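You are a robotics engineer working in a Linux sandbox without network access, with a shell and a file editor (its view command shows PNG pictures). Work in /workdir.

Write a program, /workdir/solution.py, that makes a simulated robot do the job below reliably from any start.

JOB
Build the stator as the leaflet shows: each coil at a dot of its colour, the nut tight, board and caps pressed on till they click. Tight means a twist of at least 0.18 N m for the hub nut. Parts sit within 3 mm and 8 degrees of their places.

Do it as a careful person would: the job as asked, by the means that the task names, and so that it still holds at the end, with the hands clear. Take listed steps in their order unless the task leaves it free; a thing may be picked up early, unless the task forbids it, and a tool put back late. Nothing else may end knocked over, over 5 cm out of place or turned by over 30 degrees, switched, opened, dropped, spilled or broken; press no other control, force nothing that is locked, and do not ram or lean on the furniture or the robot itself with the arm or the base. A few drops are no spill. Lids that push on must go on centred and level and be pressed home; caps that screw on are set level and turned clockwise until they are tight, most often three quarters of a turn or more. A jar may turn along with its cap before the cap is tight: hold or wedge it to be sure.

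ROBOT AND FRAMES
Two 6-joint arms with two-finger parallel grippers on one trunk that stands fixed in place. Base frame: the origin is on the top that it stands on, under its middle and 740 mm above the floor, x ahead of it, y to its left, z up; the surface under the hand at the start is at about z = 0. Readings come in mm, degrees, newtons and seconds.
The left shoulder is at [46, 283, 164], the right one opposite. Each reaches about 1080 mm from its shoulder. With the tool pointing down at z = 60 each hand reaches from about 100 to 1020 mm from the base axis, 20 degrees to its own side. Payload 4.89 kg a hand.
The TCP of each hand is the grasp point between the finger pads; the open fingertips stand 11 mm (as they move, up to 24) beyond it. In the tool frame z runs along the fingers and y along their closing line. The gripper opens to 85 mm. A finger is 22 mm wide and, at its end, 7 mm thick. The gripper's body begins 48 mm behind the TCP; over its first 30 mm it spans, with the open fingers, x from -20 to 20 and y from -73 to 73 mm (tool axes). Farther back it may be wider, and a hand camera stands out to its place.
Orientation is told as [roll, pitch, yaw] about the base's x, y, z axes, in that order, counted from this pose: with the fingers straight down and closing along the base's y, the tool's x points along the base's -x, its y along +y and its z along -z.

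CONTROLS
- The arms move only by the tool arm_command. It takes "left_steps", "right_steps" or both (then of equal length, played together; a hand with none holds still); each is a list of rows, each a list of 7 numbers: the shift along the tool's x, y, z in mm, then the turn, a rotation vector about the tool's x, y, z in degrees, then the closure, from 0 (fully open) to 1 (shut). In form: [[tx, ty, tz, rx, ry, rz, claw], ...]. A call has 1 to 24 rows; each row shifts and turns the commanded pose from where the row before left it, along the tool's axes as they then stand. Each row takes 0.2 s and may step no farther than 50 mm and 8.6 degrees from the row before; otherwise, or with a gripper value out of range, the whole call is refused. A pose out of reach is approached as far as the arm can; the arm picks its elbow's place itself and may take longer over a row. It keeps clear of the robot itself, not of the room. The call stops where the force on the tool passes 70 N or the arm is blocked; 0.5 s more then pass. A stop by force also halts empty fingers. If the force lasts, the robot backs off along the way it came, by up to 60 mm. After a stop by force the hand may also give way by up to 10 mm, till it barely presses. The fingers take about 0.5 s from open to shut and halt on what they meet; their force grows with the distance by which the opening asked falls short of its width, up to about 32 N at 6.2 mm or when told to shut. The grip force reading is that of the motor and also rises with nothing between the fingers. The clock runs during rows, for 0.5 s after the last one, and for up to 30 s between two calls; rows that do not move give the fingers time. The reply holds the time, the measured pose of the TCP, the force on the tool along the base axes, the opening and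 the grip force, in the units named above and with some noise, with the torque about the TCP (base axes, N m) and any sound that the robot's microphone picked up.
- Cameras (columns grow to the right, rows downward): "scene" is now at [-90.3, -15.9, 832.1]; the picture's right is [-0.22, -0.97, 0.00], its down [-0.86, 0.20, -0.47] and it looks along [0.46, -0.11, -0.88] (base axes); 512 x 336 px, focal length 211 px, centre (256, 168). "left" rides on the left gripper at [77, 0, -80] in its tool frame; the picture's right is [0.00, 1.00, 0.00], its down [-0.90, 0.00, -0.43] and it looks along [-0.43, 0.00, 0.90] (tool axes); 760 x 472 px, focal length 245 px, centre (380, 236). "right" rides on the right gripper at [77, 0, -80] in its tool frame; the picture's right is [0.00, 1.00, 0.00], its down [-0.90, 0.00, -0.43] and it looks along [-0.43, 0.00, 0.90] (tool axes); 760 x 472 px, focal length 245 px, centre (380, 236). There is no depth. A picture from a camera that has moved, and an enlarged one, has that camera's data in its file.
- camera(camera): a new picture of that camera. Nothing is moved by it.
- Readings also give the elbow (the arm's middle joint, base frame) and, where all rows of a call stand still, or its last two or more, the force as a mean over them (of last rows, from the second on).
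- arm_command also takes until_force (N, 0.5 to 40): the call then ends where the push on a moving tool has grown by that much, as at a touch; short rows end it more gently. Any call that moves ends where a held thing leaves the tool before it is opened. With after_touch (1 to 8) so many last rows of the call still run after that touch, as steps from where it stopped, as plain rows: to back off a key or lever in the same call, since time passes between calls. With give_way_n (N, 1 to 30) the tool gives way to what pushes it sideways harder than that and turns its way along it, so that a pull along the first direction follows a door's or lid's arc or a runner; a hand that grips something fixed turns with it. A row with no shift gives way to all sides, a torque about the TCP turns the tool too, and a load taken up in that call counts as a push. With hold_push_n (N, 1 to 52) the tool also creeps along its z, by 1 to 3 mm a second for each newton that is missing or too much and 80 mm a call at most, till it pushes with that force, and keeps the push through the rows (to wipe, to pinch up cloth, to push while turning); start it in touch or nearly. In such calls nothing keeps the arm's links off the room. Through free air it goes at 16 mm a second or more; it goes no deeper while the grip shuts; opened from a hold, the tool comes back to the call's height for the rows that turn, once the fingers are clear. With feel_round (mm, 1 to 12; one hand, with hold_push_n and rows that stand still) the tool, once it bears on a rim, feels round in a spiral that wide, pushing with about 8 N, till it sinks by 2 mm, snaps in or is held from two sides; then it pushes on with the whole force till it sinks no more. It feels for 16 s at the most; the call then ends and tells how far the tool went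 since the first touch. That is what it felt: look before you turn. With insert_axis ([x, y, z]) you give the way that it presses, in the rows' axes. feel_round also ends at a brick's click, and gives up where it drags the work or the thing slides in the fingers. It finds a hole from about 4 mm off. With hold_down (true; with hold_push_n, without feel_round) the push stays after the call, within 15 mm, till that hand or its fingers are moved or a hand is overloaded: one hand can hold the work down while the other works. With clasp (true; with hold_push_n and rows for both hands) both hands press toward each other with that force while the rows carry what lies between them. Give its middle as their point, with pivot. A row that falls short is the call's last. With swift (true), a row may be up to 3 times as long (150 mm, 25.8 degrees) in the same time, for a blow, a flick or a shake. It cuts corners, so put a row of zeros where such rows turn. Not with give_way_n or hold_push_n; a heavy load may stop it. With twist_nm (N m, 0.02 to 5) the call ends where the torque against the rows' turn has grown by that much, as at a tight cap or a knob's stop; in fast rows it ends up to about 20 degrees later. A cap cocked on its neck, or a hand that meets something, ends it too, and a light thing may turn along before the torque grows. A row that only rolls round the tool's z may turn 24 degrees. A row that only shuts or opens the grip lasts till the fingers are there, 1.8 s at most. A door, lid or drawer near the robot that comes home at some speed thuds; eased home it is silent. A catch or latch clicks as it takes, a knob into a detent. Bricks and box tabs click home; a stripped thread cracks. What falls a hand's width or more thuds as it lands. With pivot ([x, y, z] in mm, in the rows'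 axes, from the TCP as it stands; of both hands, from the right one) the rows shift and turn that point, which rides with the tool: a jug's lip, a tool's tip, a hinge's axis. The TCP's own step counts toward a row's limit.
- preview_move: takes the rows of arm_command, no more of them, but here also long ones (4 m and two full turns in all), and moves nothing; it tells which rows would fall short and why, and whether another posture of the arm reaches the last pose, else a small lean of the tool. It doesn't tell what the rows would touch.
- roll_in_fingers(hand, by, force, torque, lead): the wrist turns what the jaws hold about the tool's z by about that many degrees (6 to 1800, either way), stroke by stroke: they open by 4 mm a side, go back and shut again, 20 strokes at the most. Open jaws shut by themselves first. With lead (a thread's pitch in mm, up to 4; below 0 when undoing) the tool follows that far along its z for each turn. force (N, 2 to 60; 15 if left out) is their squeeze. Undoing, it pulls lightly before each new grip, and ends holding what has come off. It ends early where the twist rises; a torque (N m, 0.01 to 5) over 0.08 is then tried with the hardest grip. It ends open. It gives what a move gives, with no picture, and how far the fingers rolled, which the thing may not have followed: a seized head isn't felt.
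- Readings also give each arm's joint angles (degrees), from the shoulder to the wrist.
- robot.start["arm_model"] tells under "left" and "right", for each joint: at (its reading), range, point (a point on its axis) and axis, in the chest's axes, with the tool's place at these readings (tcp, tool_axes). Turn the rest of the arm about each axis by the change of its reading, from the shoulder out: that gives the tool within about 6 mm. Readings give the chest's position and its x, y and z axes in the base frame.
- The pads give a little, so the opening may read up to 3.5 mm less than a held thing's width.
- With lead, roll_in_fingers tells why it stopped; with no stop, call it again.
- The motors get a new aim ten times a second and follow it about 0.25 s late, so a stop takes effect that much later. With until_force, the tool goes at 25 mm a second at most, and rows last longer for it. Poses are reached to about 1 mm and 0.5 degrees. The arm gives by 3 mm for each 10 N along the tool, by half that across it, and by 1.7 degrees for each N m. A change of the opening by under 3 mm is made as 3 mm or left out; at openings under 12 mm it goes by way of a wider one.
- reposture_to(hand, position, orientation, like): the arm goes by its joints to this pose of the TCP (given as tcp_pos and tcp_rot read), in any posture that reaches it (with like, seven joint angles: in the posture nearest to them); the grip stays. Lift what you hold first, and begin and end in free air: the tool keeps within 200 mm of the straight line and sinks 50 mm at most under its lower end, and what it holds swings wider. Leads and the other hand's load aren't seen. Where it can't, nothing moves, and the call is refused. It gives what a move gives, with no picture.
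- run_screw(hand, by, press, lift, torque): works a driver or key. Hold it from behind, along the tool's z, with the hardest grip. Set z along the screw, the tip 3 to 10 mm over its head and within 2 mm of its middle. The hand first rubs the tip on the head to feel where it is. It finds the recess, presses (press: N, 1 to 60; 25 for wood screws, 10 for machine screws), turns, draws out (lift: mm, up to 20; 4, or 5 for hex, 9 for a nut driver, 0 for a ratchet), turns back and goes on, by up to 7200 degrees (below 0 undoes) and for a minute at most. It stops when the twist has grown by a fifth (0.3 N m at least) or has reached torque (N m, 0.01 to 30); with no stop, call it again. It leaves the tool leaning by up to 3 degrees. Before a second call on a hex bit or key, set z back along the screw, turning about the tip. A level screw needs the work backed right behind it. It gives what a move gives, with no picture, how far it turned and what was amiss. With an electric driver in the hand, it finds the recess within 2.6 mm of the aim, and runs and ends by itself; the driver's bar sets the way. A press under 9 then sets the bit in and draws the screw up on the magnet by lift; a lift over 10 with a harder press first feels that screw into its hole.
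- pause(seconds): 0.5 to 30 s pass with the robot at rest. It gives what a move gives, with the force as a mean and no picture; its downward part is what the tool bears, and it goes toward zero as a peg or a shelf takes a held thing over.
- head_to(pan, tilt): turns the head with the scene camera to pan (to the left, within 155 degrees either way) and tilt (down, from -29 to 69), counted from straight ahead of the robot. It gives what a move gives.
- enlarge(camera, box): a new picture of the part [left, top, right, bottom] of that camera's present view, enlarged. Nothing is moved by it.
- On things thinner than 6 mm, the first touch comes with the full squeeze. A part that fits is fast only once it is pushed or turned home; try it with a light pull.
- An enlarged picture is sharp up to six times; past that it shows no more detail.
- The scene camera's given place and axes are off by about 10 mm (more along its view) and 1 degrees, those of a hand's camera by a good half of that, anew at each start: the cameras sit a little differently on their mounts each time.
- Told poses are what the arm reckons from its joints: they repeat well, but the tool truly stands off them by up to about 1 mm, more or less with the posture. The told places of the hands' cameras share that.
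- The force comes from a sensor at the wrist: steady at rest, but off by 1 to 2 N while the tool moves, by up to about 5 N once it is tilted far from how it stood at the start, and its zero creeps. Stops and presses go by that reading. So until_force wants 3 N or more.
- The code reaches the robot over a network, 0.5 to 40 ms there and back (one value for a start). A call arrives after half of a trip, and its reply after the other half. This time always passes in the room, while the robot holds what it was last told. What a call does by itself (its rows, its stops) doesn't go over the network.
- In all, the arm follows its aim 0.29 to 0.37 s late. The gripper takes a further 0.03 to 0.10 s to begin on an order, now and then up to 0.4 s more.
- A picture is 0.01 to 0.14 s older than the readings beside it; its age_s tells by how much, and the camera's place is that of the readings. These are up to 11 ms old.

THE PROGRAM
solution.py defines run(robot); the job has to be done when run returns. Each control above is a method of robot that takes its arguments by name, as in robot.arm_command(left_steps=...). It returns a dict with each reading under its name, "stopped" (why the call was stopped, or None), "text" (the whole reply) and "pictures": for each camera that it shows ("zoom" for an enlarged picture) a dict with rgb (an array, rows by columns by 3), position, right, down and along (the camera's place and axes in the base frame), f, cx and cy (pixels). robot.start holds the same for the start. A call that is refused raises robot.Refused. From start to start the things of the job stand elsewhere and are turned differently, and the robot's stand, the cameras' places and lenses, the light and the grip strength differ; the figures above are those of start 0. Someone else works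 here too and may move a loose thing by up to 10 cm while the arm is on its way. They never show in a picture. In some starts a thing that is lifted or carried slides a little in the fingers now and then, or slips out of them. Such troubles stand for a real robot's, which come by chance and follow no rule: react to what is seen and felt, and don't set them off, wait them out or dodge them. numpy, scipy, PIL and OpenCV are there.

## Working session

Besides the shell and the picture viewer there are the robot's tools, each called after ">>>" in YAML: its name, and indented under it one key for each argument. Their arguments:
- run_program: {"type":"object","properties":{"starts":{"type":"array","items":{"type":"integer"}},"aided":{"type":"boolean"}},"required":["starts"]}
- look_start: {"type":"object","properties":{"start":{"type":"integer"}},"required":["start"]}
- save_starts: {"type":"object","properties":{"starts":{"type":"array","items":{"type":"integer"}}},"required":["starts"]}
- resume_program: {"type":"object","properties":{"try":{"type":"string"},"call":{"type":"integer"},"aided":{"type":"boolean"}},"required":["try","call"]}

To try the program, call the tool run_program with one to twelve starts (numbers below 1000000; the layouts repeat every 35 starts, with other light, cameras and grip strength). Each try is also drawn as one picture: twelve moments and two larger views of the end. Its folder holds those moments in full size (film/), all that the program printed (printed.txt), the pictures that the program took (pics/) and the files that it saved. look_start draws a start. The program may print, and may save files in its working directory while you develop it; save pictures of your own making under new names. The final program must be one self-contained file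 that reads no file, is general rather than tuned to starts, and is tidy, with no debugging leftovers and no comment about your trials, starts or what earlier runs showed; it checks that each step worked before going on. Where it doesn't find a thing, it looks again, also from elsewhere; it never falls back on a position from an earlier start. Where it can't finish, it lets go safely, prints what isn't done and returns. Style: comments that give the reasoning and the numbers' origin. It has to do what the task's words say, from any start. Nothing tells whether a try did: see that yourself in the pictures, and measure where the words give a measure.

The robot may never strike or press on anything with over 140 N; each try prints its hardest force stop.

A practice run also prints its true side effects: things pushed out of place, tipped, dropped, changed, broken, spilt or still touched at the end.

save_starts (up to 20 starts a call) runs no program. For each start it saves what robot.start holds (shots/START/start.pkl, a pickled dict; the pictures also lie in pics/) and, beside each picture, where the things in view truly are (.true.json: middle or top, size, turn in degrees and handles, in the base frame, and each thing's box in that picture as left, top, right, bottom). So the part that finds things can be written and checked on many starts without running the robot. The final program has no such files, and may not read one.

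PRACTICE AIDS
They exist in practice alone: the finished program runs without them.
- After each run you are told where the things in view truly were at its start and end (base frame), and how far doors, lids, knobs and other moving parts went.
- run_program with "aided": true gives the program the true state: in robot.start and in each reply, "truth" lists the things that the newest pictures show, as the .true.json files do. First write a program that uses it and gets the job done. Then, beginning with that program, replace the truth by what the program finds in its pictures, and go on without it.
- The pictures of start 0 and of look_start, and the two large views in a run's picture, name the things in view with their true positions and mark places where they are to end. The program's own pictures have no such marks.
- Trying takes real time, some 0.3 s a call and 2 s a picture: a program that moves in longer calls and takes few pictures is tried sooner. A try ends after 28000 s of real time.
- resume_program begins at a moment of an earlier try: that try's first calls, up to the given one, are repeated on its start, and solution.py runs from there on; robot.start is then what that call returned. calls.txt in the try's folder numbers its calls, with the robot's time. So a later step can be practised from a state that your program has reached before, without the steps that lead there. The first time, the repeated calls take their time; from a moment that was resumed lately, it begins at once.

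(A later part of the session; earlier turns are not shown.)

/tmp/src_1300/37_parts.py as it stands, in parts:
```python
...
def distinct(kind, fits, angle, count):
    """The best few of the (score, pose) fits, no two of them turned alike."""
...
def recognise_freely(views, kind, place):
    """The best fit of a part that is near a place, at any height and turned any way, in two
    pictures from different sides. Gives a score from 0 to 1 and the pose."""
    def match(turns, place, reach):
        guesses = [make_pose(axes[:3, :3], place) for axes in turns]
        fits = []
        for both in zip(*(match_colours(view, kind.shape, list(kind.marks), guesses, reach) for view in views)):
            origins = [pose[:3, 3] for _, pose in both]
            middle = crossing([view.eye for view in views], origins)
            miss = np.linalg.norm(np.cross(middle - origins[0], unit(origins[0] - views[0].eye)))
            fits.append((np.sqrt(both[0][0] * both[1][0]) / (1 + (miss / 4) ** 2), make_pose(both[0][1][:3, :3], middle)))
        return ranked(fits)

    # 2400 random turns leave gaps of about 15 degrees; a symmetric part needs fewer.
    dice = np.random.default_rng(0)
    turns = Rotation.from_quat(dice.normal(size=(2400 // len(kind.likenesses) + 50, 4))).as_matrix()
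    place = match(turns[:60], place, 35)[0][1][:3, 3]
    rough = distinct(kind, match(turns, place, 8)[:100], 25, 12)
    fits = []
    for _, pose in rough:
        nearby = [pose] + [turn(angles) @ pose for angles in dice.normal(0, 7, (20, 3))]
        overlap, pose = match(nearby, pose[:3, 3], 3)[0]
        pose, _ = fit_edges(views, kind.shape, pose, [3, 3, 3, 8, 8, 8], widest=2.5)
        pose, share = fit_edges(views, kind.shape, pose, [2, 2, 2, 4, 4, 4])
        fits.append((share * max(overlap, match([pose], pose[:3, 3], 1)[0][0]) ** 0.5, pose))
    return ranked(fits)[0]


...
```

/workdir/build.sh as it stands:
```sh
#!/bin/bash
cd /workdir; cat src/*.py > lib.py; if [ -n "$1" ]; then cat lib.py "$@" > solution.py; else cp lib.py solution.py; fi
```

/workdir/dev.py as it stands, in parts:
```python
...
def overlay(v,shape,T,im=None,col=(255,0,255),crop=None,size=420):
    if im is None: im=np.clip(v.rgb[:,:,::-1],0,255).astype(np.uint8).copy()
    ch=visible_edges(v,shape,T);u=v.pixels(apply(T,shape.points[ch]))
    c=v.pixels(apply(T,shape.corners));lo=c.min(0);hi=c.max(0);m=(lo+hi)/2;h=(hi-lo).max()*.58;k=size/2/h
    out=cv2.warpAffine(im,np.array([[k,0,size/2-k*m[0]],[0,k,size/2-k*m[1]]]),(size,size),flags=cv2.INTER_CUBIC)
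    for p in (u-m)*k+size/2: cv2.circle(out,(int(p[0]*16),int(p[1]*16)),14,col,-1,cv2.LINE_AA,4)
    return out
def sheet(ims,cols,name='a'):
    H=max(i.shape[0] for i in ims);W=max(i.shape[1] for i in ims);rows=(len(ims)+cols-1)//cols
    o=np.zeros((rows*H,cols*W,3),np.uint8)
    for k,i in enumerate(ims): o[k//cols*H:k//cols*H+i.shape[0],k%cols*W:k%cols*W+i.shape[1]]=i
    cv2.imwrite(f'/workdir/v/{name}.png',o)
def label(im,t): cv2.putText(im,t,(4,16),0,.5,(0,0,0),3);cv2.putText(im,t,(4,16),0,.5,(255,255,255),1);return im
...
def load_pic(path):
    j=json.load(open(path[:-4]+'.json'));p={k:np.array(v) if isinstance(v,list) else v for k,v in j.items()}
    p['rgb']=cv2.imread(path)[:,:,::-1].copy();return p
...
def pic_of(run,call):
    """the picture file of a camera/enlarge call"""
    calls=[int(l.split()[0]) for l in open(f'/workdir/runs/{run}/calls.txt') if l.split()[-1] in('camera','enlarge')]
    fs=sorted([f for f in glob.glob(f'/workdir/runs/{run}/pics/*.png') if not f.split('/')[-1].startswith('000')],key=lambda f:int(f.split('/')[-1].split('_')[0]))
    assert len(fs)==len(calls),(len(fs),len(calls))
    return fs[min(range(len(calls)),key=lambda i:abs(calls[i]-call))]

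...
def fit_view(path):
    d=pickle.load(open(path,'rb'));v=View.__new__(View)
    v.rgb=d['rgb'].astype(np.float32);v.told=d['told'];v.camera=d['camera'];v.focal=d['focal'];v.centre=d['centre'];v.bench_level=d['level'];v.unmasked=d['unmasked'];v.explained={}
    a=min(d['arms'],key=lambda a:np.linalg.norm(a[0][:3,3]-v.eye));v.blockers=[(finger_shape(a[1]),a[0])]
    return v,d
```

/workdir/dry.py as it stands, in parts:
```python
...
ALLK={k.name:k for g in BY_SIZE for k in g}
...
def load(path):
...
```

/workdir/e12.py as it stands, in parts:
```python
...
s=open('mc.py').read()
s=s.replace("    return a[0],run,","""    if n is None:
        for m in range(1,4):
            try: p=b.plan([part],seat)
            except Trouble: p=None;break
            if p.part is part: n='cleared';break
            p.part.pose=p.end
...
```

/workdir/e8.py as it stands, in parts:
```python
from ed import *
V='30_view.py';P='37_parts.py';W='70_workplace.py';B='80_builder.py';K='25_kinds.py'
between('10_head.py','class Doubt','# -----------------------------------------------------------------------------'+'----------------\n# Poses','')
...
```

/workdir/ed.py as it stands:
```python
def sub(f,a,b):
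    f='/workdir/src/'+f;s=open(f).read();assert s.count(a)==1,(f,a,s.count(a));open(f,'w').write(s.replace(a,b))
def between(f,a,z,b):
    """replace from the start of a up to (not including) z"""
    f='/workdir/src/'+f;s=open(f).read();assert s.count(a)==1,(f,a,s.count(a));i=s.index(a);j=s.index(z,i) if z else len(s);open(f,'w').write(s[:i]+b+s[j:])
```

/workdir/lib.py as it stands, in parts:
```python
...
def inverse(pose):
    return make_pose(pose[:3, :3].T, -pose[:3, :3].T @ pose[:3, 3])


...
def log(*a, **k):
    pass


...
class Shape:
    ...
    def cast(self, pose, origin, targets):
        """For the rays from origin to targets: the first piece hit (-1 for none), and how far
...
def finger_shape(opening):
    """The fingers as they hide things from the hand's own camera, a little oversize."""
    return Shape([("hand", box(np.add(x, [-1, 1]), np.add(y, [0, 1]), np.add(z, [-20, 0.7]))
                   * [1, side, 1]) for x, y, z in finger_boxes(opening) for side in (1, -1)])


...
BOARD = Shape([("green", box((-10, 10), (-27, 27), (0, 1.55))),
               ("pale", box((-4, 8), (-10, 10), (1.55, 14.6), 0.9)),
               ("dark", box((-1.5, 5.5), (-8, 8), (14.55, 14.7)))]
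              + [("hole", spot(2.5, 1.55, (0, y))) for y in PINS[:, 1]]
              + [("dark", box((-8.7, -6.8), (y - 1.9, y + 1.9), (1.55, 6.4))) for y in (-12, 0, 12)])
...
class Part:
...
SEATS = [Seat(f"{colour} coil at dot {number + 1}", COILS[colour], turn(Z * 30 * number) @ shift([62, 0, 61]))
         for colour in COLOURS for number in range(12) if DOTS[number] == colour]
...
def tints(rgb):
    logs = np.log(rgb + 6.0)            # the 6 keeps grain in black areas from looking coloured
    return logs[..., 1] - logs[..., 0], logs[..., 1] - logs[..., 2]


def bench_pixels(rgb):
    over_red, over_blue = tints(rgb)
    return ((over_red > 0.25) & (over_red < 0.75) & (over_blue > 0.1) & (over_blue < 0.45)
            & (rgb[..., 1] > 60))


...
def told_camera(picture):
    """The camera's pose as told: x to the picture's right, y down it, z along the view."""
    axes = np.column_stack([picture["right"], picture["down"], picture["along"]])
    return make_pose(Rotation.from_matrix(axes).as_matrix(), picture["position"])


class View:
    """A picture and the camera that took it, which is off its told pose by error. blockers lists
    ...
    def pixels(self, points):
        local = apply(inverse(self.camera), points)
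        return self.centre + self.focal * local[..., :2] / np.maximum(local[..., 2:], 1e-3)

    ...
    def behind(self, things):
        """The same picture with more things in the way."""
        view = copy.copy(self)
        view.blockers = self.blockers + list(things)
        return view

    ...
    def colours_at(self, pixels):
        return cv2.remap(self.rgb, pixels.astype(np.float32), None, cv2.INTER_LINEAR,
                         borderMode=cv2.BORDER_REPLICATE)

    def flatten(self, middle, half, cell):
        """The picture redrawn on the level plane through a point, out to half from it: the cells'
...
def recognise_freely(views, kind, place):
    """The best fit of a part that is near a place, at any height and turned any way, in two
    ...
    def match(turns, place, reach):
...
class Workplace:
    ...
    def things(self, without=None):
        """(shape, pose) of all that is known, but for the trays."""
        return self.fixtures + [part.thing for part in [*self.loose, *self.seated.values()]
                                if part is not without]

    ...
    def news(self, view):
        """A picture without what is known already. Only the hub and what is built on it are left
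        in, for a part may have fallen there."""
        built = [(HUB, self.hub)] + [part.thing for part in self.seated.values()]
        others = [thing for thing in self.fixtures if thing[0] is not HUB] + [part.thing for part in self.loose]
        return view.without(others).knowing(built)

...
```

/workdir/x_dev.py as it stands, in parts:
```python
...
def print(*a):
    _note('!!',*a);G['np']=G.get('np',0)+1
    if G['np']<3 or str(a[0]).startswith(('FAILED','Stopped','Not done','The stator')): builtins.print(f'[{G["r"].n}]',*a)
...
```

View /workdir/v/a.png

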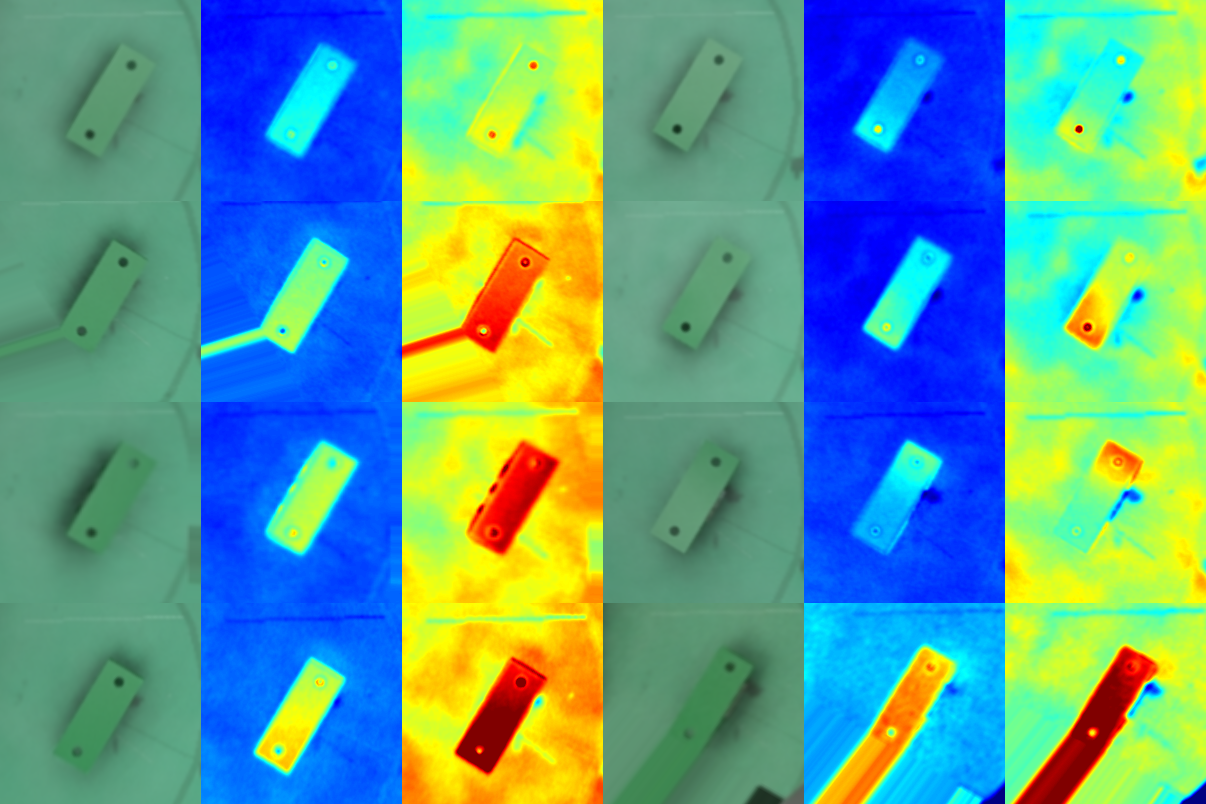

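```bash
cd /workdir; cat t25.py | head -30; python - <<'E'
from dev import *
ims=[]
fs=[]
for r in sorted(glob.glob('runs/03[0-2]_start*')):
    L=[l for l in open(r+'/log.txt') if ' look hall board' in l]
    if L: fs.append(f"{r}/fits/{int(L[0].split()[0][1:]):04d}_look.pkl")
import os
for f in fs:
    if not os.path.exists(f): continue
    v,d=fit_view(f);P=d['pose'][:3,3]
    places,maps,seen=v.flatten(P,50,0.67);rgb=v.colours_at(v.pixels(places));a,b=tints(rgb)
    A,B=tints(v.rgb);mat=bench_pixels(v.rgb)
    piece=BOARD.cast(d['pose'],v.eye,places.reshape(-1,3))[0].reshape(a.shape)
    out=[]
    for k in (0,0.3,0.45):
        c=b-k*a-np.median((B-k*A)[mat]);out+=[np.percentile(c[piece==0],[10,50]),np.percentile((B-k*A)[mat]-np.median((B-k*A)[mat]),[90])]
    print(f[5:16],*[o.round(3) for o in out])
    c=b-.3*a-np.median((B-.3*A)[mat])
    ims+= [np.clip(rgb[:,:,::-1],0,255).astype(np.uint8),cv2.applyColorMap(np.clip((c+.05)*1000,0,255).astype(np.uint8),2)]
sheet(ims,10)
E
```

```text
from dry import *
import re,sys
def survey_views(run):
    d=pickle.load(open(f'runs/{run}/states/0.pkl','rb'));L=open(f'runs/{run}/log.txt').read()
    lo=int(re.search(r'\[(\d+) [^\]]*\] leaflet',L)[1]);hi=int(re.search(r'\[(\d+) [^\]]*\] trays',L)[1])
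    vs=[]
    for l in open(f'runs/{run}/calls.txt'):
        if l.split()[-1]=='enlarge' and lo<int(l.split()[0])<=hi:
            p=load_pic(pic_of(run,int(l.split()[0])));T=told_camera(p)
            opts=[]
            for side,a in zip((1,-1),d['arms']):
                tool=T@inverse(a['mount']);q=backward(side,tool)
                if np.isfinite(q).all():
                    v=View(p,a['gains'],a['camera_error'])
                    th=[(ALLK[n].shape,P) for n,P in d['loose']]
                    sc=np.mean([fit_edges([v],s_,P,[1,1,.1,.1,.1,1])[1] for s_,P in th if v.shows(P[None,:3,3])[0]] or [0])
                    opts.append((sc+1e-3*np.sign(side*tool[1,3]),side,a,tool,q))
            _,side,a,tool,q=max(opts,key=lambda o:o[0])
            v=View(p,a['gains'],a['camera_error'],[(finger_shape(85),tool)])
            caps=list(zip([*forward(side,q)[1][0,:7],*forward(-side,PARKED)[1][0],*MAST],[*LINK_RADII[:7],*LINK_RADII,*MAST_RADII]))
            vs.append(v.without(capsules=caps))
    return vs
if __name__=='__main__':
  ims=[]
  for run in sys.argv[1:]:
    b=load(f'runs/{run}/states/0.pkl');vs=[v.without(b.fixtures) for v in survey_views(run)]
    t=time.time();places,chart=chart_bench(vs,b.hub[:3,3]);tr=find_trays(vs,places,chart);t=time.time()-t
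    for T in tr:
        old=min(b.trays,key=lambda o:apart(o,T)[0]);P,share=fit_edges(vs,TRAY,T,[1,1,5,1,1,1])
        print(run,T[:2,3],round(heading(T[:3,0]),1),difference(old,T)[[0,1,5]],'free',difference(T,P),round(share,2),round(t,1))
030_start0/ [-0.04  0.01] [0.02] [0.02 0.04] [0.01] [0.04 0.06] [0.01]
030_start1/ [0.   0.08] [0.02] [0.05 0.09] [0.02] [0.07 0.09] [0.02]
030_start2/ [0.02 0.07] [0.02] [0.06 0.09] [0.01] [0.08 0.1 ] [0.01]
030_start49 [-0.1   0.01] [0.02] [-0.03  0.04] [0.01] [0.   0.05] [0.01]
030_start54 [0.01 0.04] [0.02] [0.06 0.08] [0.01] [0.08 0.09] [0.02]
030_start67 [-0.    0.05] [0.04] [0.04 0.07] [0.01] [0.06 0.08] [0.01]
031_start36 [0.15 0.24] [0.02] [0.1  0.13] [0.01] [0.03 0.08] [0.01]
031_start56 [0.05 0.1 ] [0.02] [0.09 0.11] [0.02] [0.1  0.12] [0.03]
031_start57 [0.04 0.12] [0.02] [0.07 0.11] [0.01] [0.08 0.1 ] [0.01]
031_start58 [0.04 0.09] [0.02] [0.07 0.09] [0.01] [0.08 0.1 ] [0.01]
031_start60 [0.02 0.09] [0.02] [0.06 0.09] [0.01] [0.07 0.09] [0.01]
031_start64 [-0.01  0.18] [0.02] [0.04 0.12] [0.01] [0.07 0.08] [0.01]
031_start65 [0.02 0.08] [0.01] [0.07 0.1 ] [0.01] [0.08 0.1 ] [0.01]
031_start66 [0.03 0.09] [0.01] [0.06 0.1 ] [0.01] [0.07 0.09] [0.01]
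032_start75 [0.03 0.09] [0.01] [0.06 0.09] [0.01] [0.07 0.09] [0.01]
032_start76 [-0.    0.05] [0.02] [0.05 0.07] [0.01] [0.07 0.09] [0.01]
032_start78 [0.03 0.08] [0.01] [0.07 0.1 ] [0.01] [0.08 0.1 ] [0.01]
032_start79 [0.05 0.14] [0.02] [0.07 0.11] [0.01] [0.08 0.1 ] [0.01]
032_start80 [0.07 0.15] [0.02] [0.09 0.12] [0.01] [0.09 0.11] [0.01]
```

View /workdir/v/a.png

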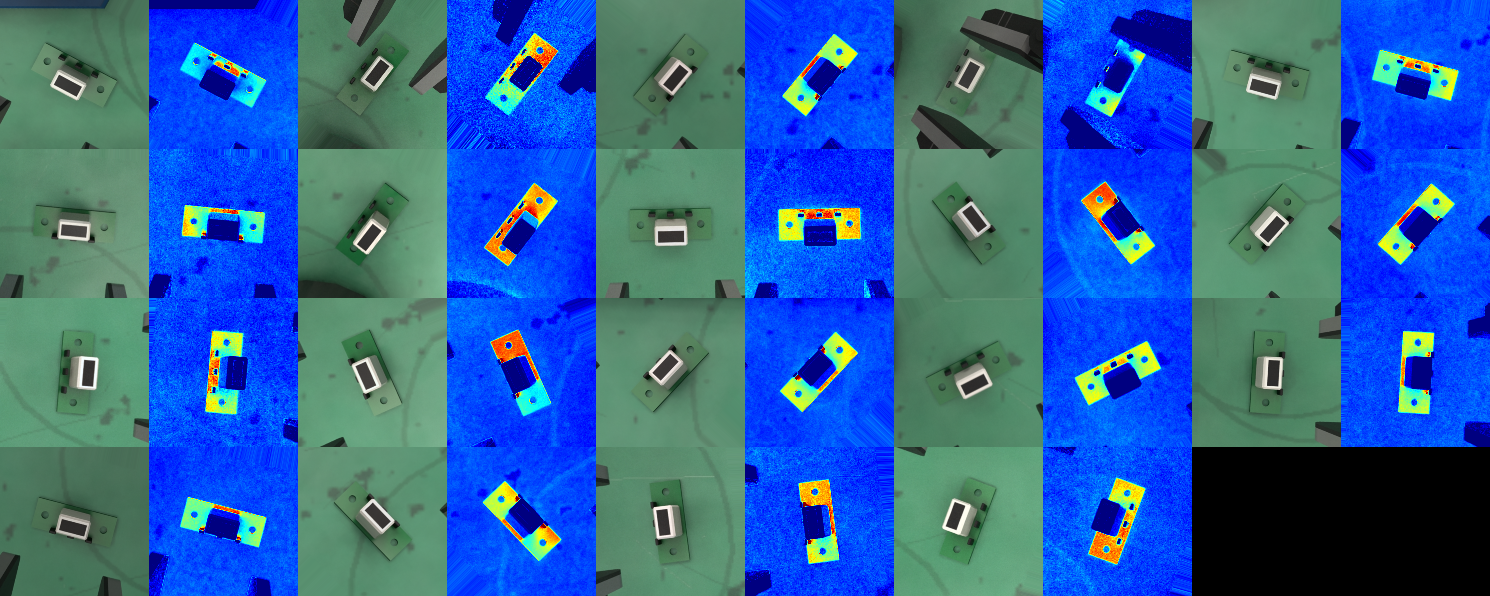

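```bash
cd /workdir; python - <<'E'
from dev import *
import os
for r in sorted(glob.glob('runs/03[0-2]_start*')):
    H=[];Bd=[]
    for f in sorted(glob.glob(r+'/fits/*_look.pkl')):
        v,d=fit_view(f);A,B=tints(v.rgb);mat=bench_pixels(v.rgb)
        if mat.mean()>0.5: H.append(np.median((B-.45*A)[mat]))
    for f in sorted(glob.glob(r+'/fits/*_confirm.pkl'))[-8:]:
        v,d=fit_view(f)
        if abs(d['pose'][2,3]-76)<3:
            places,maps,seen=v.flatten(d['pose'][:3,3],30,0.67);a,b=tints(v.colours_at(v.pixels(places)))
            piece=BOARD.cast(d['pose'],v.eye,places.reshape(-1,3))[0].reshape(a.shape);Bd.append(np.percentile((b-.45*a)[piece==0],[10,50]))
    if H: print(r[5:],np.percentile(H,[0,50,100]).round(3).tolist(),[x.round(3).tolist() for x in Bd[:2]])
E
```

```text
030_start0 [0.039, 0.042, 0.054] [[0.119, 0.137]]
030_start1 [0.044, 0.055, 0.062] []
030_start2 [0.038, 0.049, 0.06] [[0.097, 0.13]]
030_start49 [0.042, 0.049, 0.052] [[0.084, 0.109]]
030_start54 [0.036, 0.052, 0.059] [[0.101, 0.117]]
030_start67 [0.04, 0.049, 0.063] [[0.082, 0.141]]
031_start36 [0.038, 0.046, 0.058] [[-0.004, 0.026], [0.104, 0.12]]
031_start56 [0.026, 0.051, 0.061] [[0.129, 0.151]]
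031_start57 [0.034, 0.05, 0.058] [[0.055, 0.113]]
031_start58 [0.037, 0.044, 0.051] [[-0.026, 0.02], [0.067, 0.124]]
031_start60 [0.027, 0.05, 0.06] [[-0.012, 0.015], [0.129, 0.15]]
031_start61 [0.046, 0.046, 0.046] []
031_start62 [0.04, 0.04, 0.04] []
031_start63 [0.029, 0.029, 0.029] []
031_start64 [0.048, 0.061, 0.07] [[0.084, 0.115]]
031_start65 [0.036, 0.053, 0.059] [[0.095, 0.143]]
031_start66 [0.031, 0.042, 0.044] [[0.107, 0.129]]
032_start75 [0.034, 0.045, 0.058] [[0.128, 0.139], [0.128, 0.138]]
032_start76 [0.026, 0.048, 0.062] [[0.094, 0.115]]
032_start77 [0.047, 0.054, 0.056] [[-0.735, 0.031], [0.029, 0.043]]
032_start78 [0.038, 0.055, 0.063] []
032_start79 [0.04, 0.051, 0.066] [[0.013, 0.032], [0.074, 0.122]]
032_start80 [0.041, 0.052, 0.059] [[0.114, 0.133]]
```

```bash
cd /workdir; for r in runs/03[0-2]_start*; do grep -h -A7 -E "the (hall board|terminal plate) has left" $r/log.txt | grep -E "seen (hall|term)|left the fingers|examine" | cut -c1-120 | head -5 | sed "s/^/${r:5} /"; done; cat mc.py
```

```text
032_start75 !! the terminal plate has left the fingers
032_start75 [867 2316s 2570r] seen terminal plate [499. 185.  -0.] [0. 0. 1.] 0.84
032_start75 [867 2316s 2570r] seen hall board [505.  61.   0.] [-0.  0.  1.] 0.46
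032_start75 !! the hall board has left the fingers
032_start77 !! the terminal plate has left the fingers
032_start77 [682 1807s 2077r] seen terminal plate [482. 198.   0.] [-0. -0.  1.] 0.77
032_start77 [686 1815s 2152r] examine terminal plate 0.27 [491.16 192.57 -21.17] [-0.24 -0.61 -0.76] [474.32 201.66   6.7 ]
032_start77 [686 1815s 2152r] examine terminal plate 0.27 [491.16 192.57 -21.17] [-0.24 -0.61 -0.76] [474.32 201.66   6.7 ]
032_start77 !! the terminal plate has left the fingers
032_start78 !! the terminal plate has left the fingers
032_start78 [1414 4706s 4828r] seen terminal plate [416.  98.  -0.] [-0.  0.  1.] 0.82
032_start78 [1418 4715s 4892r] examine terminal plate 0.24 [404.62 105.57   8.  ] [-0.48 -0.58 -0.66] [423.97  95.08   6.5 ]
032_start78 [1418 4715s 4892r] examine terminal plate 0.24 [404.62 105.57   8.  ] [-0.48 -0.58 -0.66] [423.97  95.08   6.5 ]
032_start78 !! the hall board has left the fingers
032_start79 !! the terminal plate has left the fingers
032_start79 [436 1092s 1363r] seen terminal plate [526. 343.  -0.] [-0.  0.  1.] 0.83
032_start79 [436 1092s 1363r] seen hall board [420. 231.  -0.] [ 0. -0.  1.] 0.49
032_start79 !! the hall board has left the fingers
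032_start79 [563 1536s 1977r] seen hall board [419. 209.   0.] [0. 0. 1.] 0.44
032_start80 !! the terminal plate has left the fingers
032_start80 [613 1697s 2080r] seen terminal plate [  16. -146.   -0.] [-0.  0.  1.] 0.78
032_start80 [617 1707s 2155r] examine terminal plate 0.21 [   8.23 -155.43  -25.53] [-0.4   0.58 -0.71] [  24.52 -148.14    6.53]
032_start80 [617 1707s 2155r] examine terminal plate 0.21 [   8.23 -155.43  -25.53] [-0.4   0.58 -0.71] [  24.52 -148.14    6.53]
"""plannability of dropped parts: mc.py N where kinds..."""
from dry import *
import multiprocessing as mp
RUNS=['031_start56','031_start60','031_start64','031_start65','031_start66','030_start49','030_start54','031_start36','030_start67','031_start57']
def raw_heights(b,part):
    h=b.ground.copy()
    for shape,pose in b.things(part)+[(TRAY,t) for t in b.trays]:
        for c in shape.pieces: paint(h,apply(pose,c))
    return h
def case(seed,where,kinds):
    g=np.random.default_rng(seed);run=RUNS[g.integers(len(RUNS))]
    ks=[i for i,s in enumerate(SEATS) if any(k in s.kind.name for k in kinds)];k=ks[g.integers(len(ks))];seat=SEATS[k]
    b=load(f'runs/{run}/states/{k}.pkl');parts=b.parts_for(seat);part=parts[g.integers(len(parts))];kind=part.kind;old=part.pose
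    h=raw_heights(b,part);way=g.integers(len(kind.rests)) if 'coil' not in kind.name else g.choice(5,p=[.1,.55,.27,.03,.05])
    def ok(T):
        P=apply(T,kind.shape.points);return (P[:,2]-map_values(h,P)).min()>-0.6
    for _ in range(5000):
        if where=='near': p=old[:2,3]+g.normal(0,35,2)
        if where=='way': p=old[:2,3]+g.uniform()*(b.hub[:2,3]-old[:2,3])+g.normal(0,40,2)
        if where=='foot': p=apply(b.hub,[*g.uniform(-110,110,2),0])[:2]
        if where=='any': p=apply(b.leaflet,[g.uniform(-560,0),g.uniform(-600,600),0])[:2]
        fl=map_values(h,p)
        if fl>40 or fl==18 or min(np.hypot(*(p-shoulder(s)[:2])) for s in(1,-1))<95+kind.shape.radius: continue
        T=shift([*p,fl])@turn(Z*g.uniform(0,360))@kind.rests[way][0]
        if ok(T): break
    else: return None
    if g.uniform()<.5:   # roll on till it meets something, 25 mm at most
        d=shift(polar(1,g.uniform(0,360)))
        for _ in range(25):
            if ok(d@T) and map_values(h,(d@T)[:3,3])==fl: T=d@T
    part.pose=T;return b,part,seat,run,k,way
def one(a):
    c=case(*a)
    if c is None: return None
    b,part,seat,run,k,way=c;t=time.time();n=None
    for stops in range(4):
        p=b.first_step(part,seat,stops,b.terrain(without=part))
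        if p: n=stops;break
    if n is None:
        for m in range(1,4):
            try: p=b.plan([part],seat)
            except Trouble: p=None;break
            if p.part is part: n='cleared';break
            p.part.pose=p.end
    return a[0],run,part.kind.name,way,part.pose[:3,3].round(),n,time.time()-t,p and p.hold.cover
if __name__=='__main__':
    N=int(sys.argv[1]);C=collections.Counter();ts=[]
    with mp.Pool(2) as P:
        for r in P.imap(one,[(s,sys.argv[2],sys.argv[3:]) for s in range(N)]):
            if r is None: continue
            C[r[2].split()[-1],int(r[3]),r[5]]+=1;ts.append(r[6])
            if r[5] is None: print('FAIL',r[:5],flush=True)
    print(sorted(C.items(),key=str),'time',np.percentile(ts,[50,90,100]))
```

```bash
cd /workdir; sed -n 810,820p runs/032_start77/calls.txt; grep -h " examine " runs/032_start*/log.txt | awk 'NR%2' | wc -l; cat > exam.py <<'E'
"""replay of examinations"""
from dry import *
import re,os,multiprocessing as mp
def cases():
    out=[]
    for r in sorted(glob.glob('runs/03[2-9]_start*')):
        run=r[5:];last=None
        for l in open(r+'/log.txt'):
            m=re.match(r'\[(\d+) [^\]]*\] seen (.*?) \[(.*?)\] \[(.*?)\] (.*)',l)
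            if m: last=float(m[5])
            m=re.match(r'\[(\d+) [^\]]*\] examine (.*?) (\S+) \[(.*?)\] \[(.*?)\] \[(.*?)\]',l)
            if m and (not out or out[-1][:2]!=(run,int(m[1]))): out.append((run,int(m[1]),m[2],float(m[3]),np.array(m[6].split(),float),last))
    return out
def bench_at(run,d):
    b=load(f'runs/{run}/states/0.pkl');s=d['state'];b.trays=s['trays']
    b.loose=[Part(ALLK[n],T) for n,T in s['loose']];b.seated={SEATS[i]:Part(SEATS[i].kind,T) for i,T in s['seated']};return b
def views(run,call):
    v2,d=fit_view(f'runs/{run}/fits/{call:04d}_examine.pkl');st=pickle.load(open(f'runs/{run}/states/0.pkl','rb'))
    k=min((0,1),key=lambda k:np.linalg.norm(d['arms'][k][0][:3,3]-v2.eye));a=st['arms'][k]
    calls=[int(l.split()[0]) for l in open(f'runs/{run}/calls.txt') if l.split()[-1]=='enlarge' and int(l.split()[0])<=call]
    vs=[]
    for c in calls[-2:]:
        p=load_pic(pic_of(run,c))
        if c!=calls[-1] and calls[-1]-c>4: a=st['arms'][1-k]
        else: a=st['arms'][k]
        vs.append(View(p,a['gains'],a['camera_error'],[(finger_shape(d['arms'][k][1]),told_camera(p)@inverse(a['mount']))]))
    return vs,bench_at(run,d),d
def one(c):
    run,call,name,old,mid,seen=c;vs,b,d=views(run,call);kind=ALLK[name];t=time.time()
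    vs=[b.news(v).behind(b.things()) for v in vs]
    score,pose=recognise_freely(vs,kind,mid)
    ims=[label(overlay(v,kind.shape,pose,size=200),f'{run[-2:]} {call} {old:.2f}>{score:.2f}') for v in vs]
    return f'{run} {call} {name:15} seen {seen:.2f} old {old:.2f} new {score:.2f} {pose[:3,3].round(1)} {pose[2,:3]} {time.time()-t:.0f}s',ims
if __name__=='__main__':
    C=cases()
    if sys.argv[1]=='list':
        for i,c in enumerate(C): print(i,*c)
    else:
        C=[C[int(i)] for i in sys.argv[1:]];ims=[]
        with mp.Pool(2) as P:
            for t,im in P.imap(one,C): print(t,flush=True);ims+=im
        sheet(ims,8)
E
python exam.py list | awk '{print}' | cut -c1-90 | grep -v "hall board"
```

```text
810 2199.3 s arm_command
811 2199.4 s enlarge
812 2202.9 s arm_command
813 2203.0 s enlarge
814 2206.7 s arm_command
815 2206.7 s enlarge
816 2211.2 s arm_command
817 2211.2 s enlarge
818 2246.7 s arm_command
819 2249.8 s arm_command
820 2249.8 s enlarge
142
0 032_start75 123 yellow coil 0.78 [ 251.94 -114.65   14.43] 0.2
1 032_start75 220 yellow coil 0.83 [ 189.43 -120.75   14.45] 0.5
2 032_start75 238 yellow coil 0.81 [ 189.31 -119.53   14.41] 0.54
3 032_start75 256 yellow coil 0.78 [ 191.51 -121.     14.44] 0.56
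4 032_start75 274 yellow coil 0.79 [ 190.94 -121.47   14.45] 0.67
5 032_start75 291 yellow coil 0.76 [ 171.43 -196.9    21.17] 0.34
6 032_start75 463 green coil 0.82 [ 333.38 -188.88   15.  ] 0.29
7 032_start75 530 green coil 0.76 [540.64 -39.3   14.43] 0.54
8 032_start75 556 green coil 0.72 [540.35 -39.88  14.44] 0.47
9 032_start75 574 green coil 0.76 [541.03 -39.55  14.42] 0.53
10 032_start75 592 green coil 0.75 [540.54 -39.91  14.42] 0.4
11 032_start75 669 blue coil 0.84 [ 371.   -189.3    21.18] 0.66
12 032_start75 763 blue coil 0.75 [ 277.74 -150.24   15.  ] 0.28
13 032_start75 1175 yellow cap 0.85 [ 457.73 -207.51    6.5 ] 0.87
14 032_start76 116 yellow coil 0.72 [298.06 133.61  27.91] 0.54
15 032_start76 154 green coil 0.63 [314.87 200.52  27.91] 0.37
16 032_start76 158 blue coil 0.76 [244.44 220.71  27.9 ] 0.34
17 032_start76 370 green coil 0.58 [161.69  68.61  14.44] 0.26
18 032_start76 403 green coil 0.55 [160.75  67.93  14.42] 0.54
19 032_start76 422 green coil 0.29 [161.25  69.21  14.41] 0.18
20 032_start76 618 blue coil 0.76 [228.29 153.49  27.9 ] 0.43
21 032_start76 672 blue coil 0.73 [ 387.55 -164.4    23.88] 0.42
22 032_start76 745 blue coil 0.74 [344.47 -75.95  87.99] 0.23
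23 032_start76 916 blue cap 0.86 [ 415.78 -256.24    6.5 ] 0.88
24 032_start76 1238 yellow cap 0.99 [ 486.99 -266.97    6.5 ] 0.9
25 032_start77 87 yellow coil 0.75 [267.92 -52.64  14.42] 0.29
26 032_start77 125 yellow coil 0.74 [238.76 388.03  27.92] 0.52
27 032_start77 142 yellow coil 0.75 [283.02 378.22  28.14] 0.18
28 032_start77 186 yellow coil 0.85 [303.86 399.2   25.19] 0.46
29 032_start77 283 yellow coil 0.77 [187.52  20.09  14.46] 0.55
30 032_start77 304 yellow coil 0.65 [187.89  19.78  14.45] 0.55
31 032_start77 332 yellow coil 0.77 [256.27 -44.21  15.  ] 0.34
32 032_start77 485 blue coil 0.65 [227.   229.26  27.9 ] 0.42
33 032_start77 523 blue coil 0.61 [ 275.84 -206.11   27.89] 0.32
34 032_start77 529 blue coil 0.72 [ 248.96 -271.74   27.91] 0.25
35 032_start77 570 blue coil 0.7 [262.96 169.53  21.17] 0.31
36 032_start77 686 terminal plate 0.27 [474.32 201.66   6.7 ] 0.77
37 032_start77 817 terminal plate 0.22 [342.41  62.47 118.61] 0.26
38 032_start77 953 terminal plate 0.26 [348.82  54.25  79.63] 0.18
39 032_start78 71 blue coil 0.7 [ 315.27 -414.1    27.87] 0.34
40 032_start78 75 blue coil 0.33 [171.35  53.38  27.89] 0.34
41 032_start78 79 blue coil 0.3 [ 281.2  -353.94   27.88] 0.24
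42 032_start78 112 blue coil 0.11 [774.11 243.98  23.9 ] 0.16
43 032_start78 180 yellow coil 0.75 [247.35 -40.41  21.17] 0.21
44 032_start78 216 blue coil 0.29 [ 281.66 -354.08   27.87] 0.25
45 032_start78 249 blue coil 0.11 [774.55 243.99  23.9 ] 0.16
46 032_start78 334 green coil 0.64 [ 183.4  -327.05   27.87] 0.34
47 032_start78 339 blue coil 0.28 [ 282.43 -353.02   27.92] 0.29
48 032_start78 343 yellow coil 0.68 [ 264.56 -280.26   28.14] 0.28
49 032_start78 487 yellow coil 0.74 [ 250.85 -450.47   27.91] 0.57
50 032_start78 504 yellow coil 0.33 [ 250.52 -450.05   27.91] 0.4
51 032_start78 508 green coil 0.22 [ 250.51 -449.94   27.91] 0.22
52 032_start78 513 green coil 0.27 [ 217.01 -388.83   27.91] 0.16
53 032_start78 521 yellow coil 0.57 [ 217.77 -389.45   27.91] 0.22
54 032_start78 620 green coil 0.56 [ 247.2  -368.27   27.89] 0.33
55 032_start78 624 green coil 0.6 [ 182.7  -328.09   27.89] 0.31
56 032_start78 628 blue coil 0.56 [ 281.15 -354.46   27.89] 0.3
57 032_start78 633 blue coil 0.55 [ 314.58 -415.96   27.88] 0.29
58 032_start78 652 yellow coil 0.76 [ 249.46 -450.91   27.92] 0.43
59 032_start78 656 blue coil 0.66 [ 314.85 -416.33   27.9 ] 0.29
60 032_start78 666 blue coil 0.67 [ 281.38 -352.54   27.9 ] 0.2
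61 032_start78 684 yellow coil 0.74 [ 250.55 -450.12   27.94] 0.53
62 032_start78 746 yellow coil 0.77 [251.75 -42.97  21.17] 0.27
63 032_start78 763 yellow coil 0.81 [216.9  -21.66  14.97] 0.62
64 032_start78 864 green coil 0.59 [ 233.48 -294.18   27.88] 0.3
65 032_start78 872 blue coil 0.34 [ 281.46 -354.16   27.88] 0.21
66 032_start78 929 blue coil 0.09 [812.57 244.84  21.17] 0.16
67 032_start78 1013 green coil 0.39 [ 248.7  -368.16   27.9 ] 0.46
68 032_start78 1017 blue coil 0.28 [ 316.01 -415.69   27.91] 0.35
69 032_start78 1272 blue coil 0.72 [322.02 -65.13  96.89] 0.39
70 032_start78 1293 blue coil 0.68 [322.7  -65.81  96.88] 0.37
71 032_start78 1363 blue coil 0.69 [166.3  -28.71  14.44] 0.59
72 032_start78 1418 terminal plate 0.24 [423.97  95.08   6.5 ] 0.82
73 032_start78 1588 green cap 0.79 [ 432.06 -192.37    6.5 ] 0.76
115 032_start78 2162 blue cap 0.97 [ 440.01 -303.81    6.5 ] 0.88
116 032_start78 2247 green cap 0.86 [ 495.77 -179.92    6.49] 0.86
117 032_start78 2324 green cap 0.9 [494.9  -60.59   6.5 ] 0.85
118 032_start78 2394 yellow cap 0.96 [ 528.22 -438.92    6.49] 0.92
119 032_start79 126 yellow coil 0.69 [345.7 263.3  23.9] 0.3
120 032_start79 205 green coil 0.67 [139.73 -94.79  27.88] 0.46
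121 032_start79 300 blue coil 0.78 [ 308.86 -115.64   14.43] 0.2
122 032_start79 380 blue coil 0.7 [ 220.13 -155.07   18.94] 0.3
123 032_start79 803 yellow cap 0.96 [ 479.79 -261.05    8.17] 0.92
124 032_start80 72 blue coil 0.7 [208.28 310.65  27.9 ] 0.33
125 032_start80 89 yellow coil 0.78 [282.37 191.86  27.89] 0.53
126 032_start80 93 green coil 0.74 [344.37 229.49  27.9 ] 0.32
127 032_start80 98 blue coil 0.57 [244.43 250.75  27.89] 0.26
128 032_start80 140 yellow coil 0.74 [210.29  73.61  59.9 ] 0.37
129 032_start80 171 blue coil 0.76 [ 253.16 -144.08   27.89] 0.31
130 032_start80 210 yellow coil 0.82 [ 383.84 -182.77   15.  ] 0.54
131 032_start80 264 blue coil 0.7 [ 262.44 -195.31   27.88] 0.34
132 032_start80 340 green coil 0.7 [ 182.31 -144.28   27.88] 0.48
133 032_start80 380 green coil 0.61 [150.99 282.67  14.44] 0.51
134 032_start80 386 blue coil 0.44 [208.35 311.4   27.9 ] 0.26
135 032_start80 390 blue coil 0.69 [245.06 251.17  27.88] 0.25
136 032_start80 426 green coil 0.78 [391.1  386.16  23.89] 0.52
137 032_start80 517 blue coil 0.76 [ 124.4  -106.6    14.43] 0.3
138 032_start80 533 blue coil 0.82 [120.43 -92.33  21.17] 0.27
139 032_start80 617 terminal plate 0.21 [  24.52 -148.14    6.53] 0.78
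140 032_start80 786 spacer 0.8 [144.61  73.94  82.09] 0.66
141 032_start80 905 blue cap 0.84 [-26.41 151.74   8.16] 0.62
```

```bash
cd /workdir; export OMP_NUM_THREADS=1; ./build.sh; cat > t30.py <<'E'
from exam import *
C=cases();ims=[]
for i in (36,72,139,37,38,40,41,50):
    run,call,name,old,mid,seen=C[i];vs,b,d=views(run,call);kind=ALLK[name]
    for v in vs:
        v=b.news(v).behind(b.things())
        places,maps,sn=v.flatten(mid,90,0.9)
        rgb=v.colours_at(v.pixels(places));ims.append(np.clip(rgb[:,:,::-1],0,255).astype(np.uint8))
        m=list(kind.marks);o=np.dstack([maps['blue'],maps['green']+maps['yellow'],maps['yellow']+maps['copper']*('copper' in m)])*255+maps['dark'][...,None]*120*('dark' in m)+(~sn)[...,None]*[60,0,60]
        ims.append(np.clip(o,0,255).astype(np.uint8))
sheet(ims,8)
E
python t30.py
```

```text
(no output)
```

View /workdir/v/a.png

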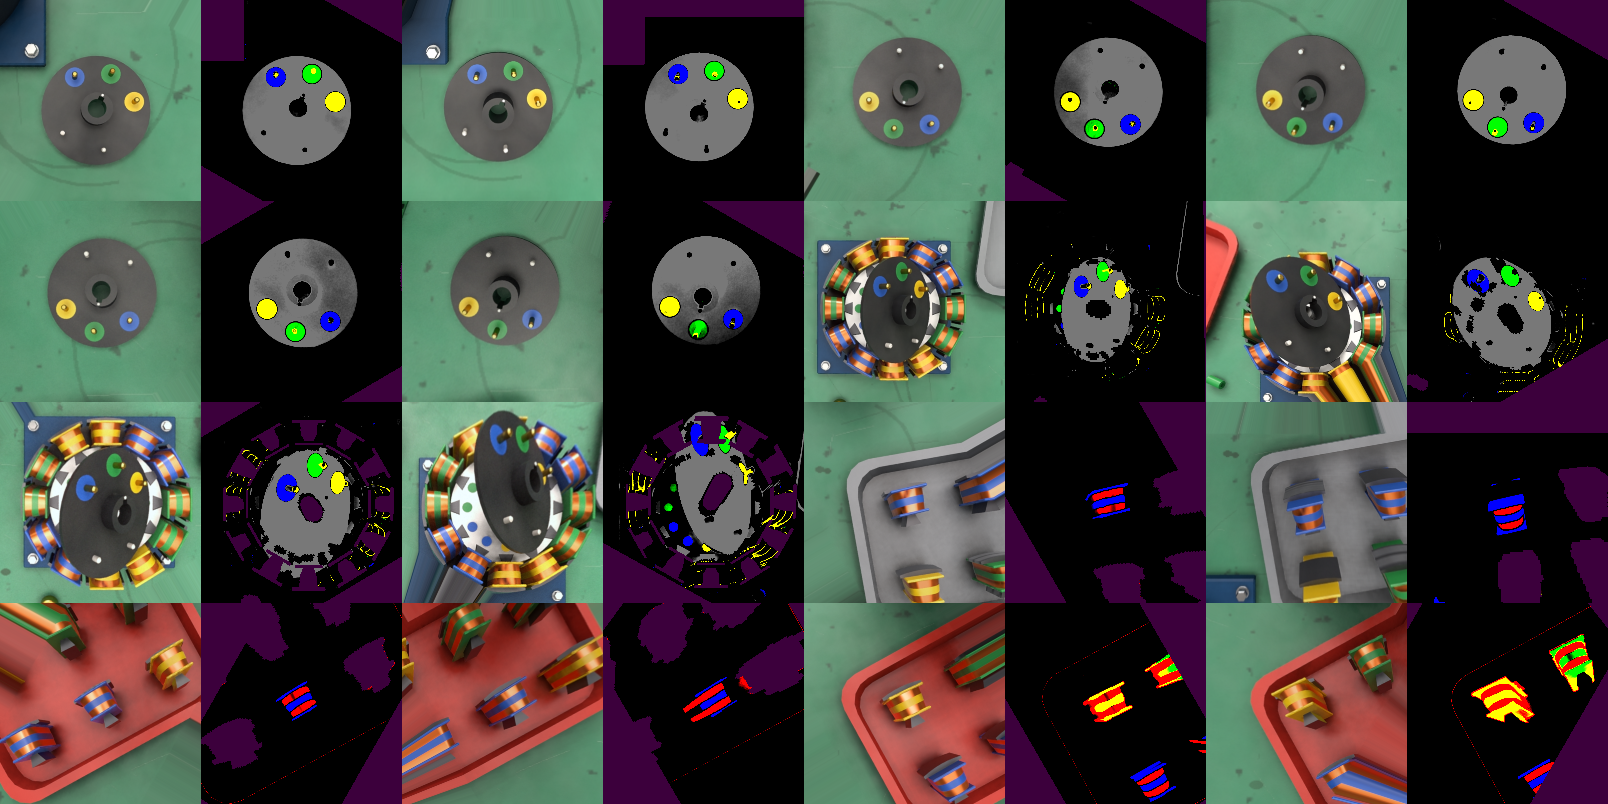

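```bash
cd /workdir; export OMP_NUM_THREADS=1; python - <<'E'
from ed import *
between('37_parts.py','    # 2400 random turns leave gaps','    fits = []\n    for _, pose in rough:','''    # 2400 random turns leave gaps of about 15 degrees; a symmetric part needs fewer. Most
    # parts lie in one of their ways to rest, so those are tried exactly.
    dice, rests = np.random.default_rng(0), sum(kind.rests, [])
    turns = list(Rotation.from_quat(dice.normal(size=(2400 // len(kind.likenesses) + 50, 4))).as_matrix())
    place = match(rests[::3] + turns[:60], place, 35)[0][1][:3, 3]
    reach = max(8, 0.25 * kind.shape.radius)
    rough = (distinct(kind, match(rests, place, reach), 25, 4)
             + distinct(kind, match(turns, place, reach)[:100], 25, 10))
''')
sub('37_parts.py','np.sqrt(both[0][0] * both[1][0]) /','np.sqrt(max(both[0][0] * both[1][0], 0)) /')
E
sed -n 50,82p src/37_parts.py; ./build.sh; time python exam.py 36 72 139 37 38 40 41 44 47 50 65 67 68 19 134 52
```

```text
    """The point nearest to the lines from each eye through its point."""
    squash = [np.eye(3) - np.outer(way, way) for way in unit(np.subtract(points, eyes))]
    return np.linalg.solve(sum(squash), sum(each @ eye for each, eye in zip(squash, eyes)))


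def recognise_freely(views, kind, place):
    """The best fit of a part that is near a place, at any height and turned any way, in two
    pictures from different sides. Gives a score from 0 to 1 and the pose."""
    def match(turns, place, reach):
        guesses = [make_pose(axes[:3, :3], place) for axes in turns]
        fits = []
        for both in zip(*(match_colours(view, kind.shape, list(kind.marks), guesses, reach) for view in views)):
            origins = [pose[:3, 3] for _, pose in both]
            middle = crossing([view.eye for view in views], origins)
            miss = np.linalg.norm(np.cross(middle - origins[0], unit(origins[0] - views[0].eye)))
            fits.append((np.sqrt(max(both[0][0] * both[1][0], 0)) / (1 + (miss / 4) ** 2), make_pose(both[0][1][:3, :3], middle)))
        return ranked(fits)

    # 2400 random turns leave gaps of about 15 degrees; a symmetric part needs fewer. Most
    # parts lie in one of their ways to rest, so those are tried exactly.
    dice, rests = np.random.default_rng(0), sum(kind.rests, [])
    turns = list(Rotation.from_quat(dice.normal(size=(2400 // len(kind.likenesses) + 50, 4))).as_matrix())
    place = match(rests[::3] + turns[:60], place, 35)[0][1][:3, 3]
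    reach = max(8, 0.25 * kind.shape.radius)
    rough = (distinct(kind, match(rests, place, reach), 25, 4)
             + distinct(kind, match(turns, place, reach)[:100], 25, 10))
    fits = []
    for _, pose in rough:
        nearby = [pose] + [turn(angles) @ pose for angles in dice.normal(0, 7, (20, 3))]
        overlap, pose = match(nearby, pose[:3, 3], 3)[0]
        pose, _ = fit_edges(views, kind.shape, pose, [3, 3, 3, 8, 8, 8], widest=2.5)
        pose, share = fit_edges(views, kind.shape, pose, [2, 2, 2, 4, 4, 4])
        fits.append((share * max(overlap, match([pose], pose[:3, 3], 1)[0][0]) ** 0.5, pose))
032_start77 686 terminal plate  seen 0.77 old 0.27 new 0.93 [482.5 197.9  -0.1] [-0. -0.  1.] 66s
032_start78 1418 terminal plate  seen 0.82 old 0.24 new 0.87 [415.7  98.1   0.5] [0. 0. 1.] 65s
032_start80 617 terminal plate  seen 0.78 old 0.21 new 0.84 [  16.3 -146.8    0.7] [-0.    0.01  1.  ] 65s
032_start77 817 terminal plate  seen 0.26 old 0.22 new 0.30 [352.6  55.9  95.2] [ 0.56 -0.31 -0.77] 66s
032_start77 953 terminal plate  seen 0.18 old 0.26 new 0.70 [350.4  61.6 107.8] [-0.47  0.45 -0.76] 68s
032_start78 75 blue coil       seen 0.34 old 0.33 new 0.71 [174.3  54.7  28.1] [-0.   -0.01  1.  ] 27s
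032_start78 79 blue coil       seen 0.24 old 0.30 new 0.64 [ 284.6 -351.5   27.7] [-0.  0.  1.] 28s
032_start78 216 blue coil       seen 0.25 old 0.29 new 0.66 [ 284.6 -351.6   27.3] [-0.  0.  1.] 28s
032_start78 339 blue coil       seen 0.29 old 0.28 new 0.64 [ 284.8 -351.6   27.6] [-0.    0.01  1.  ] 28s
032_start78 504 yellow coil     seen 0.40 old 0.33 new 0.73 [ 253.6 -448.6   27.9] [-0.  0.  1.] 28s
032_start78 872 blue coil       seen 0.21 old 0.34 new 0.63 [ 284.6 -352.1   29. ] [-0. -0.  1.] 28s
032_start78 1013 green coil      seen 0.46 old 0.39 new 0.57 [ 250.7 -365.6   29. ] [-0.01  0.01  1.  ] 28s
032_start78 1017 blue coil       seen 0.35 old 0.28 new 0.59 [ 318.1 -413.3   29.5] [0.   0.01 1.  ] 28s
032_start76 422 green coil      seen 0.18 old 0.29 new 0.52 [161.4  69.3  18.6] [-1.   -0.03  0.  ] 28s
032_start80 386 blue coil       seen 0.26 old 0.44 new 0.65 [205.7 308.9  28.4] [-0. -0.  1.] 30s
032_start78 513 green coil      seen 0.16 old 0.27 new 0.69 [ 220.  -387.2   28.1] [ 0.   -0.01  1.  ] 29s
real	5m32.338s
user	10m26.446s
sys	0m0.553s
```

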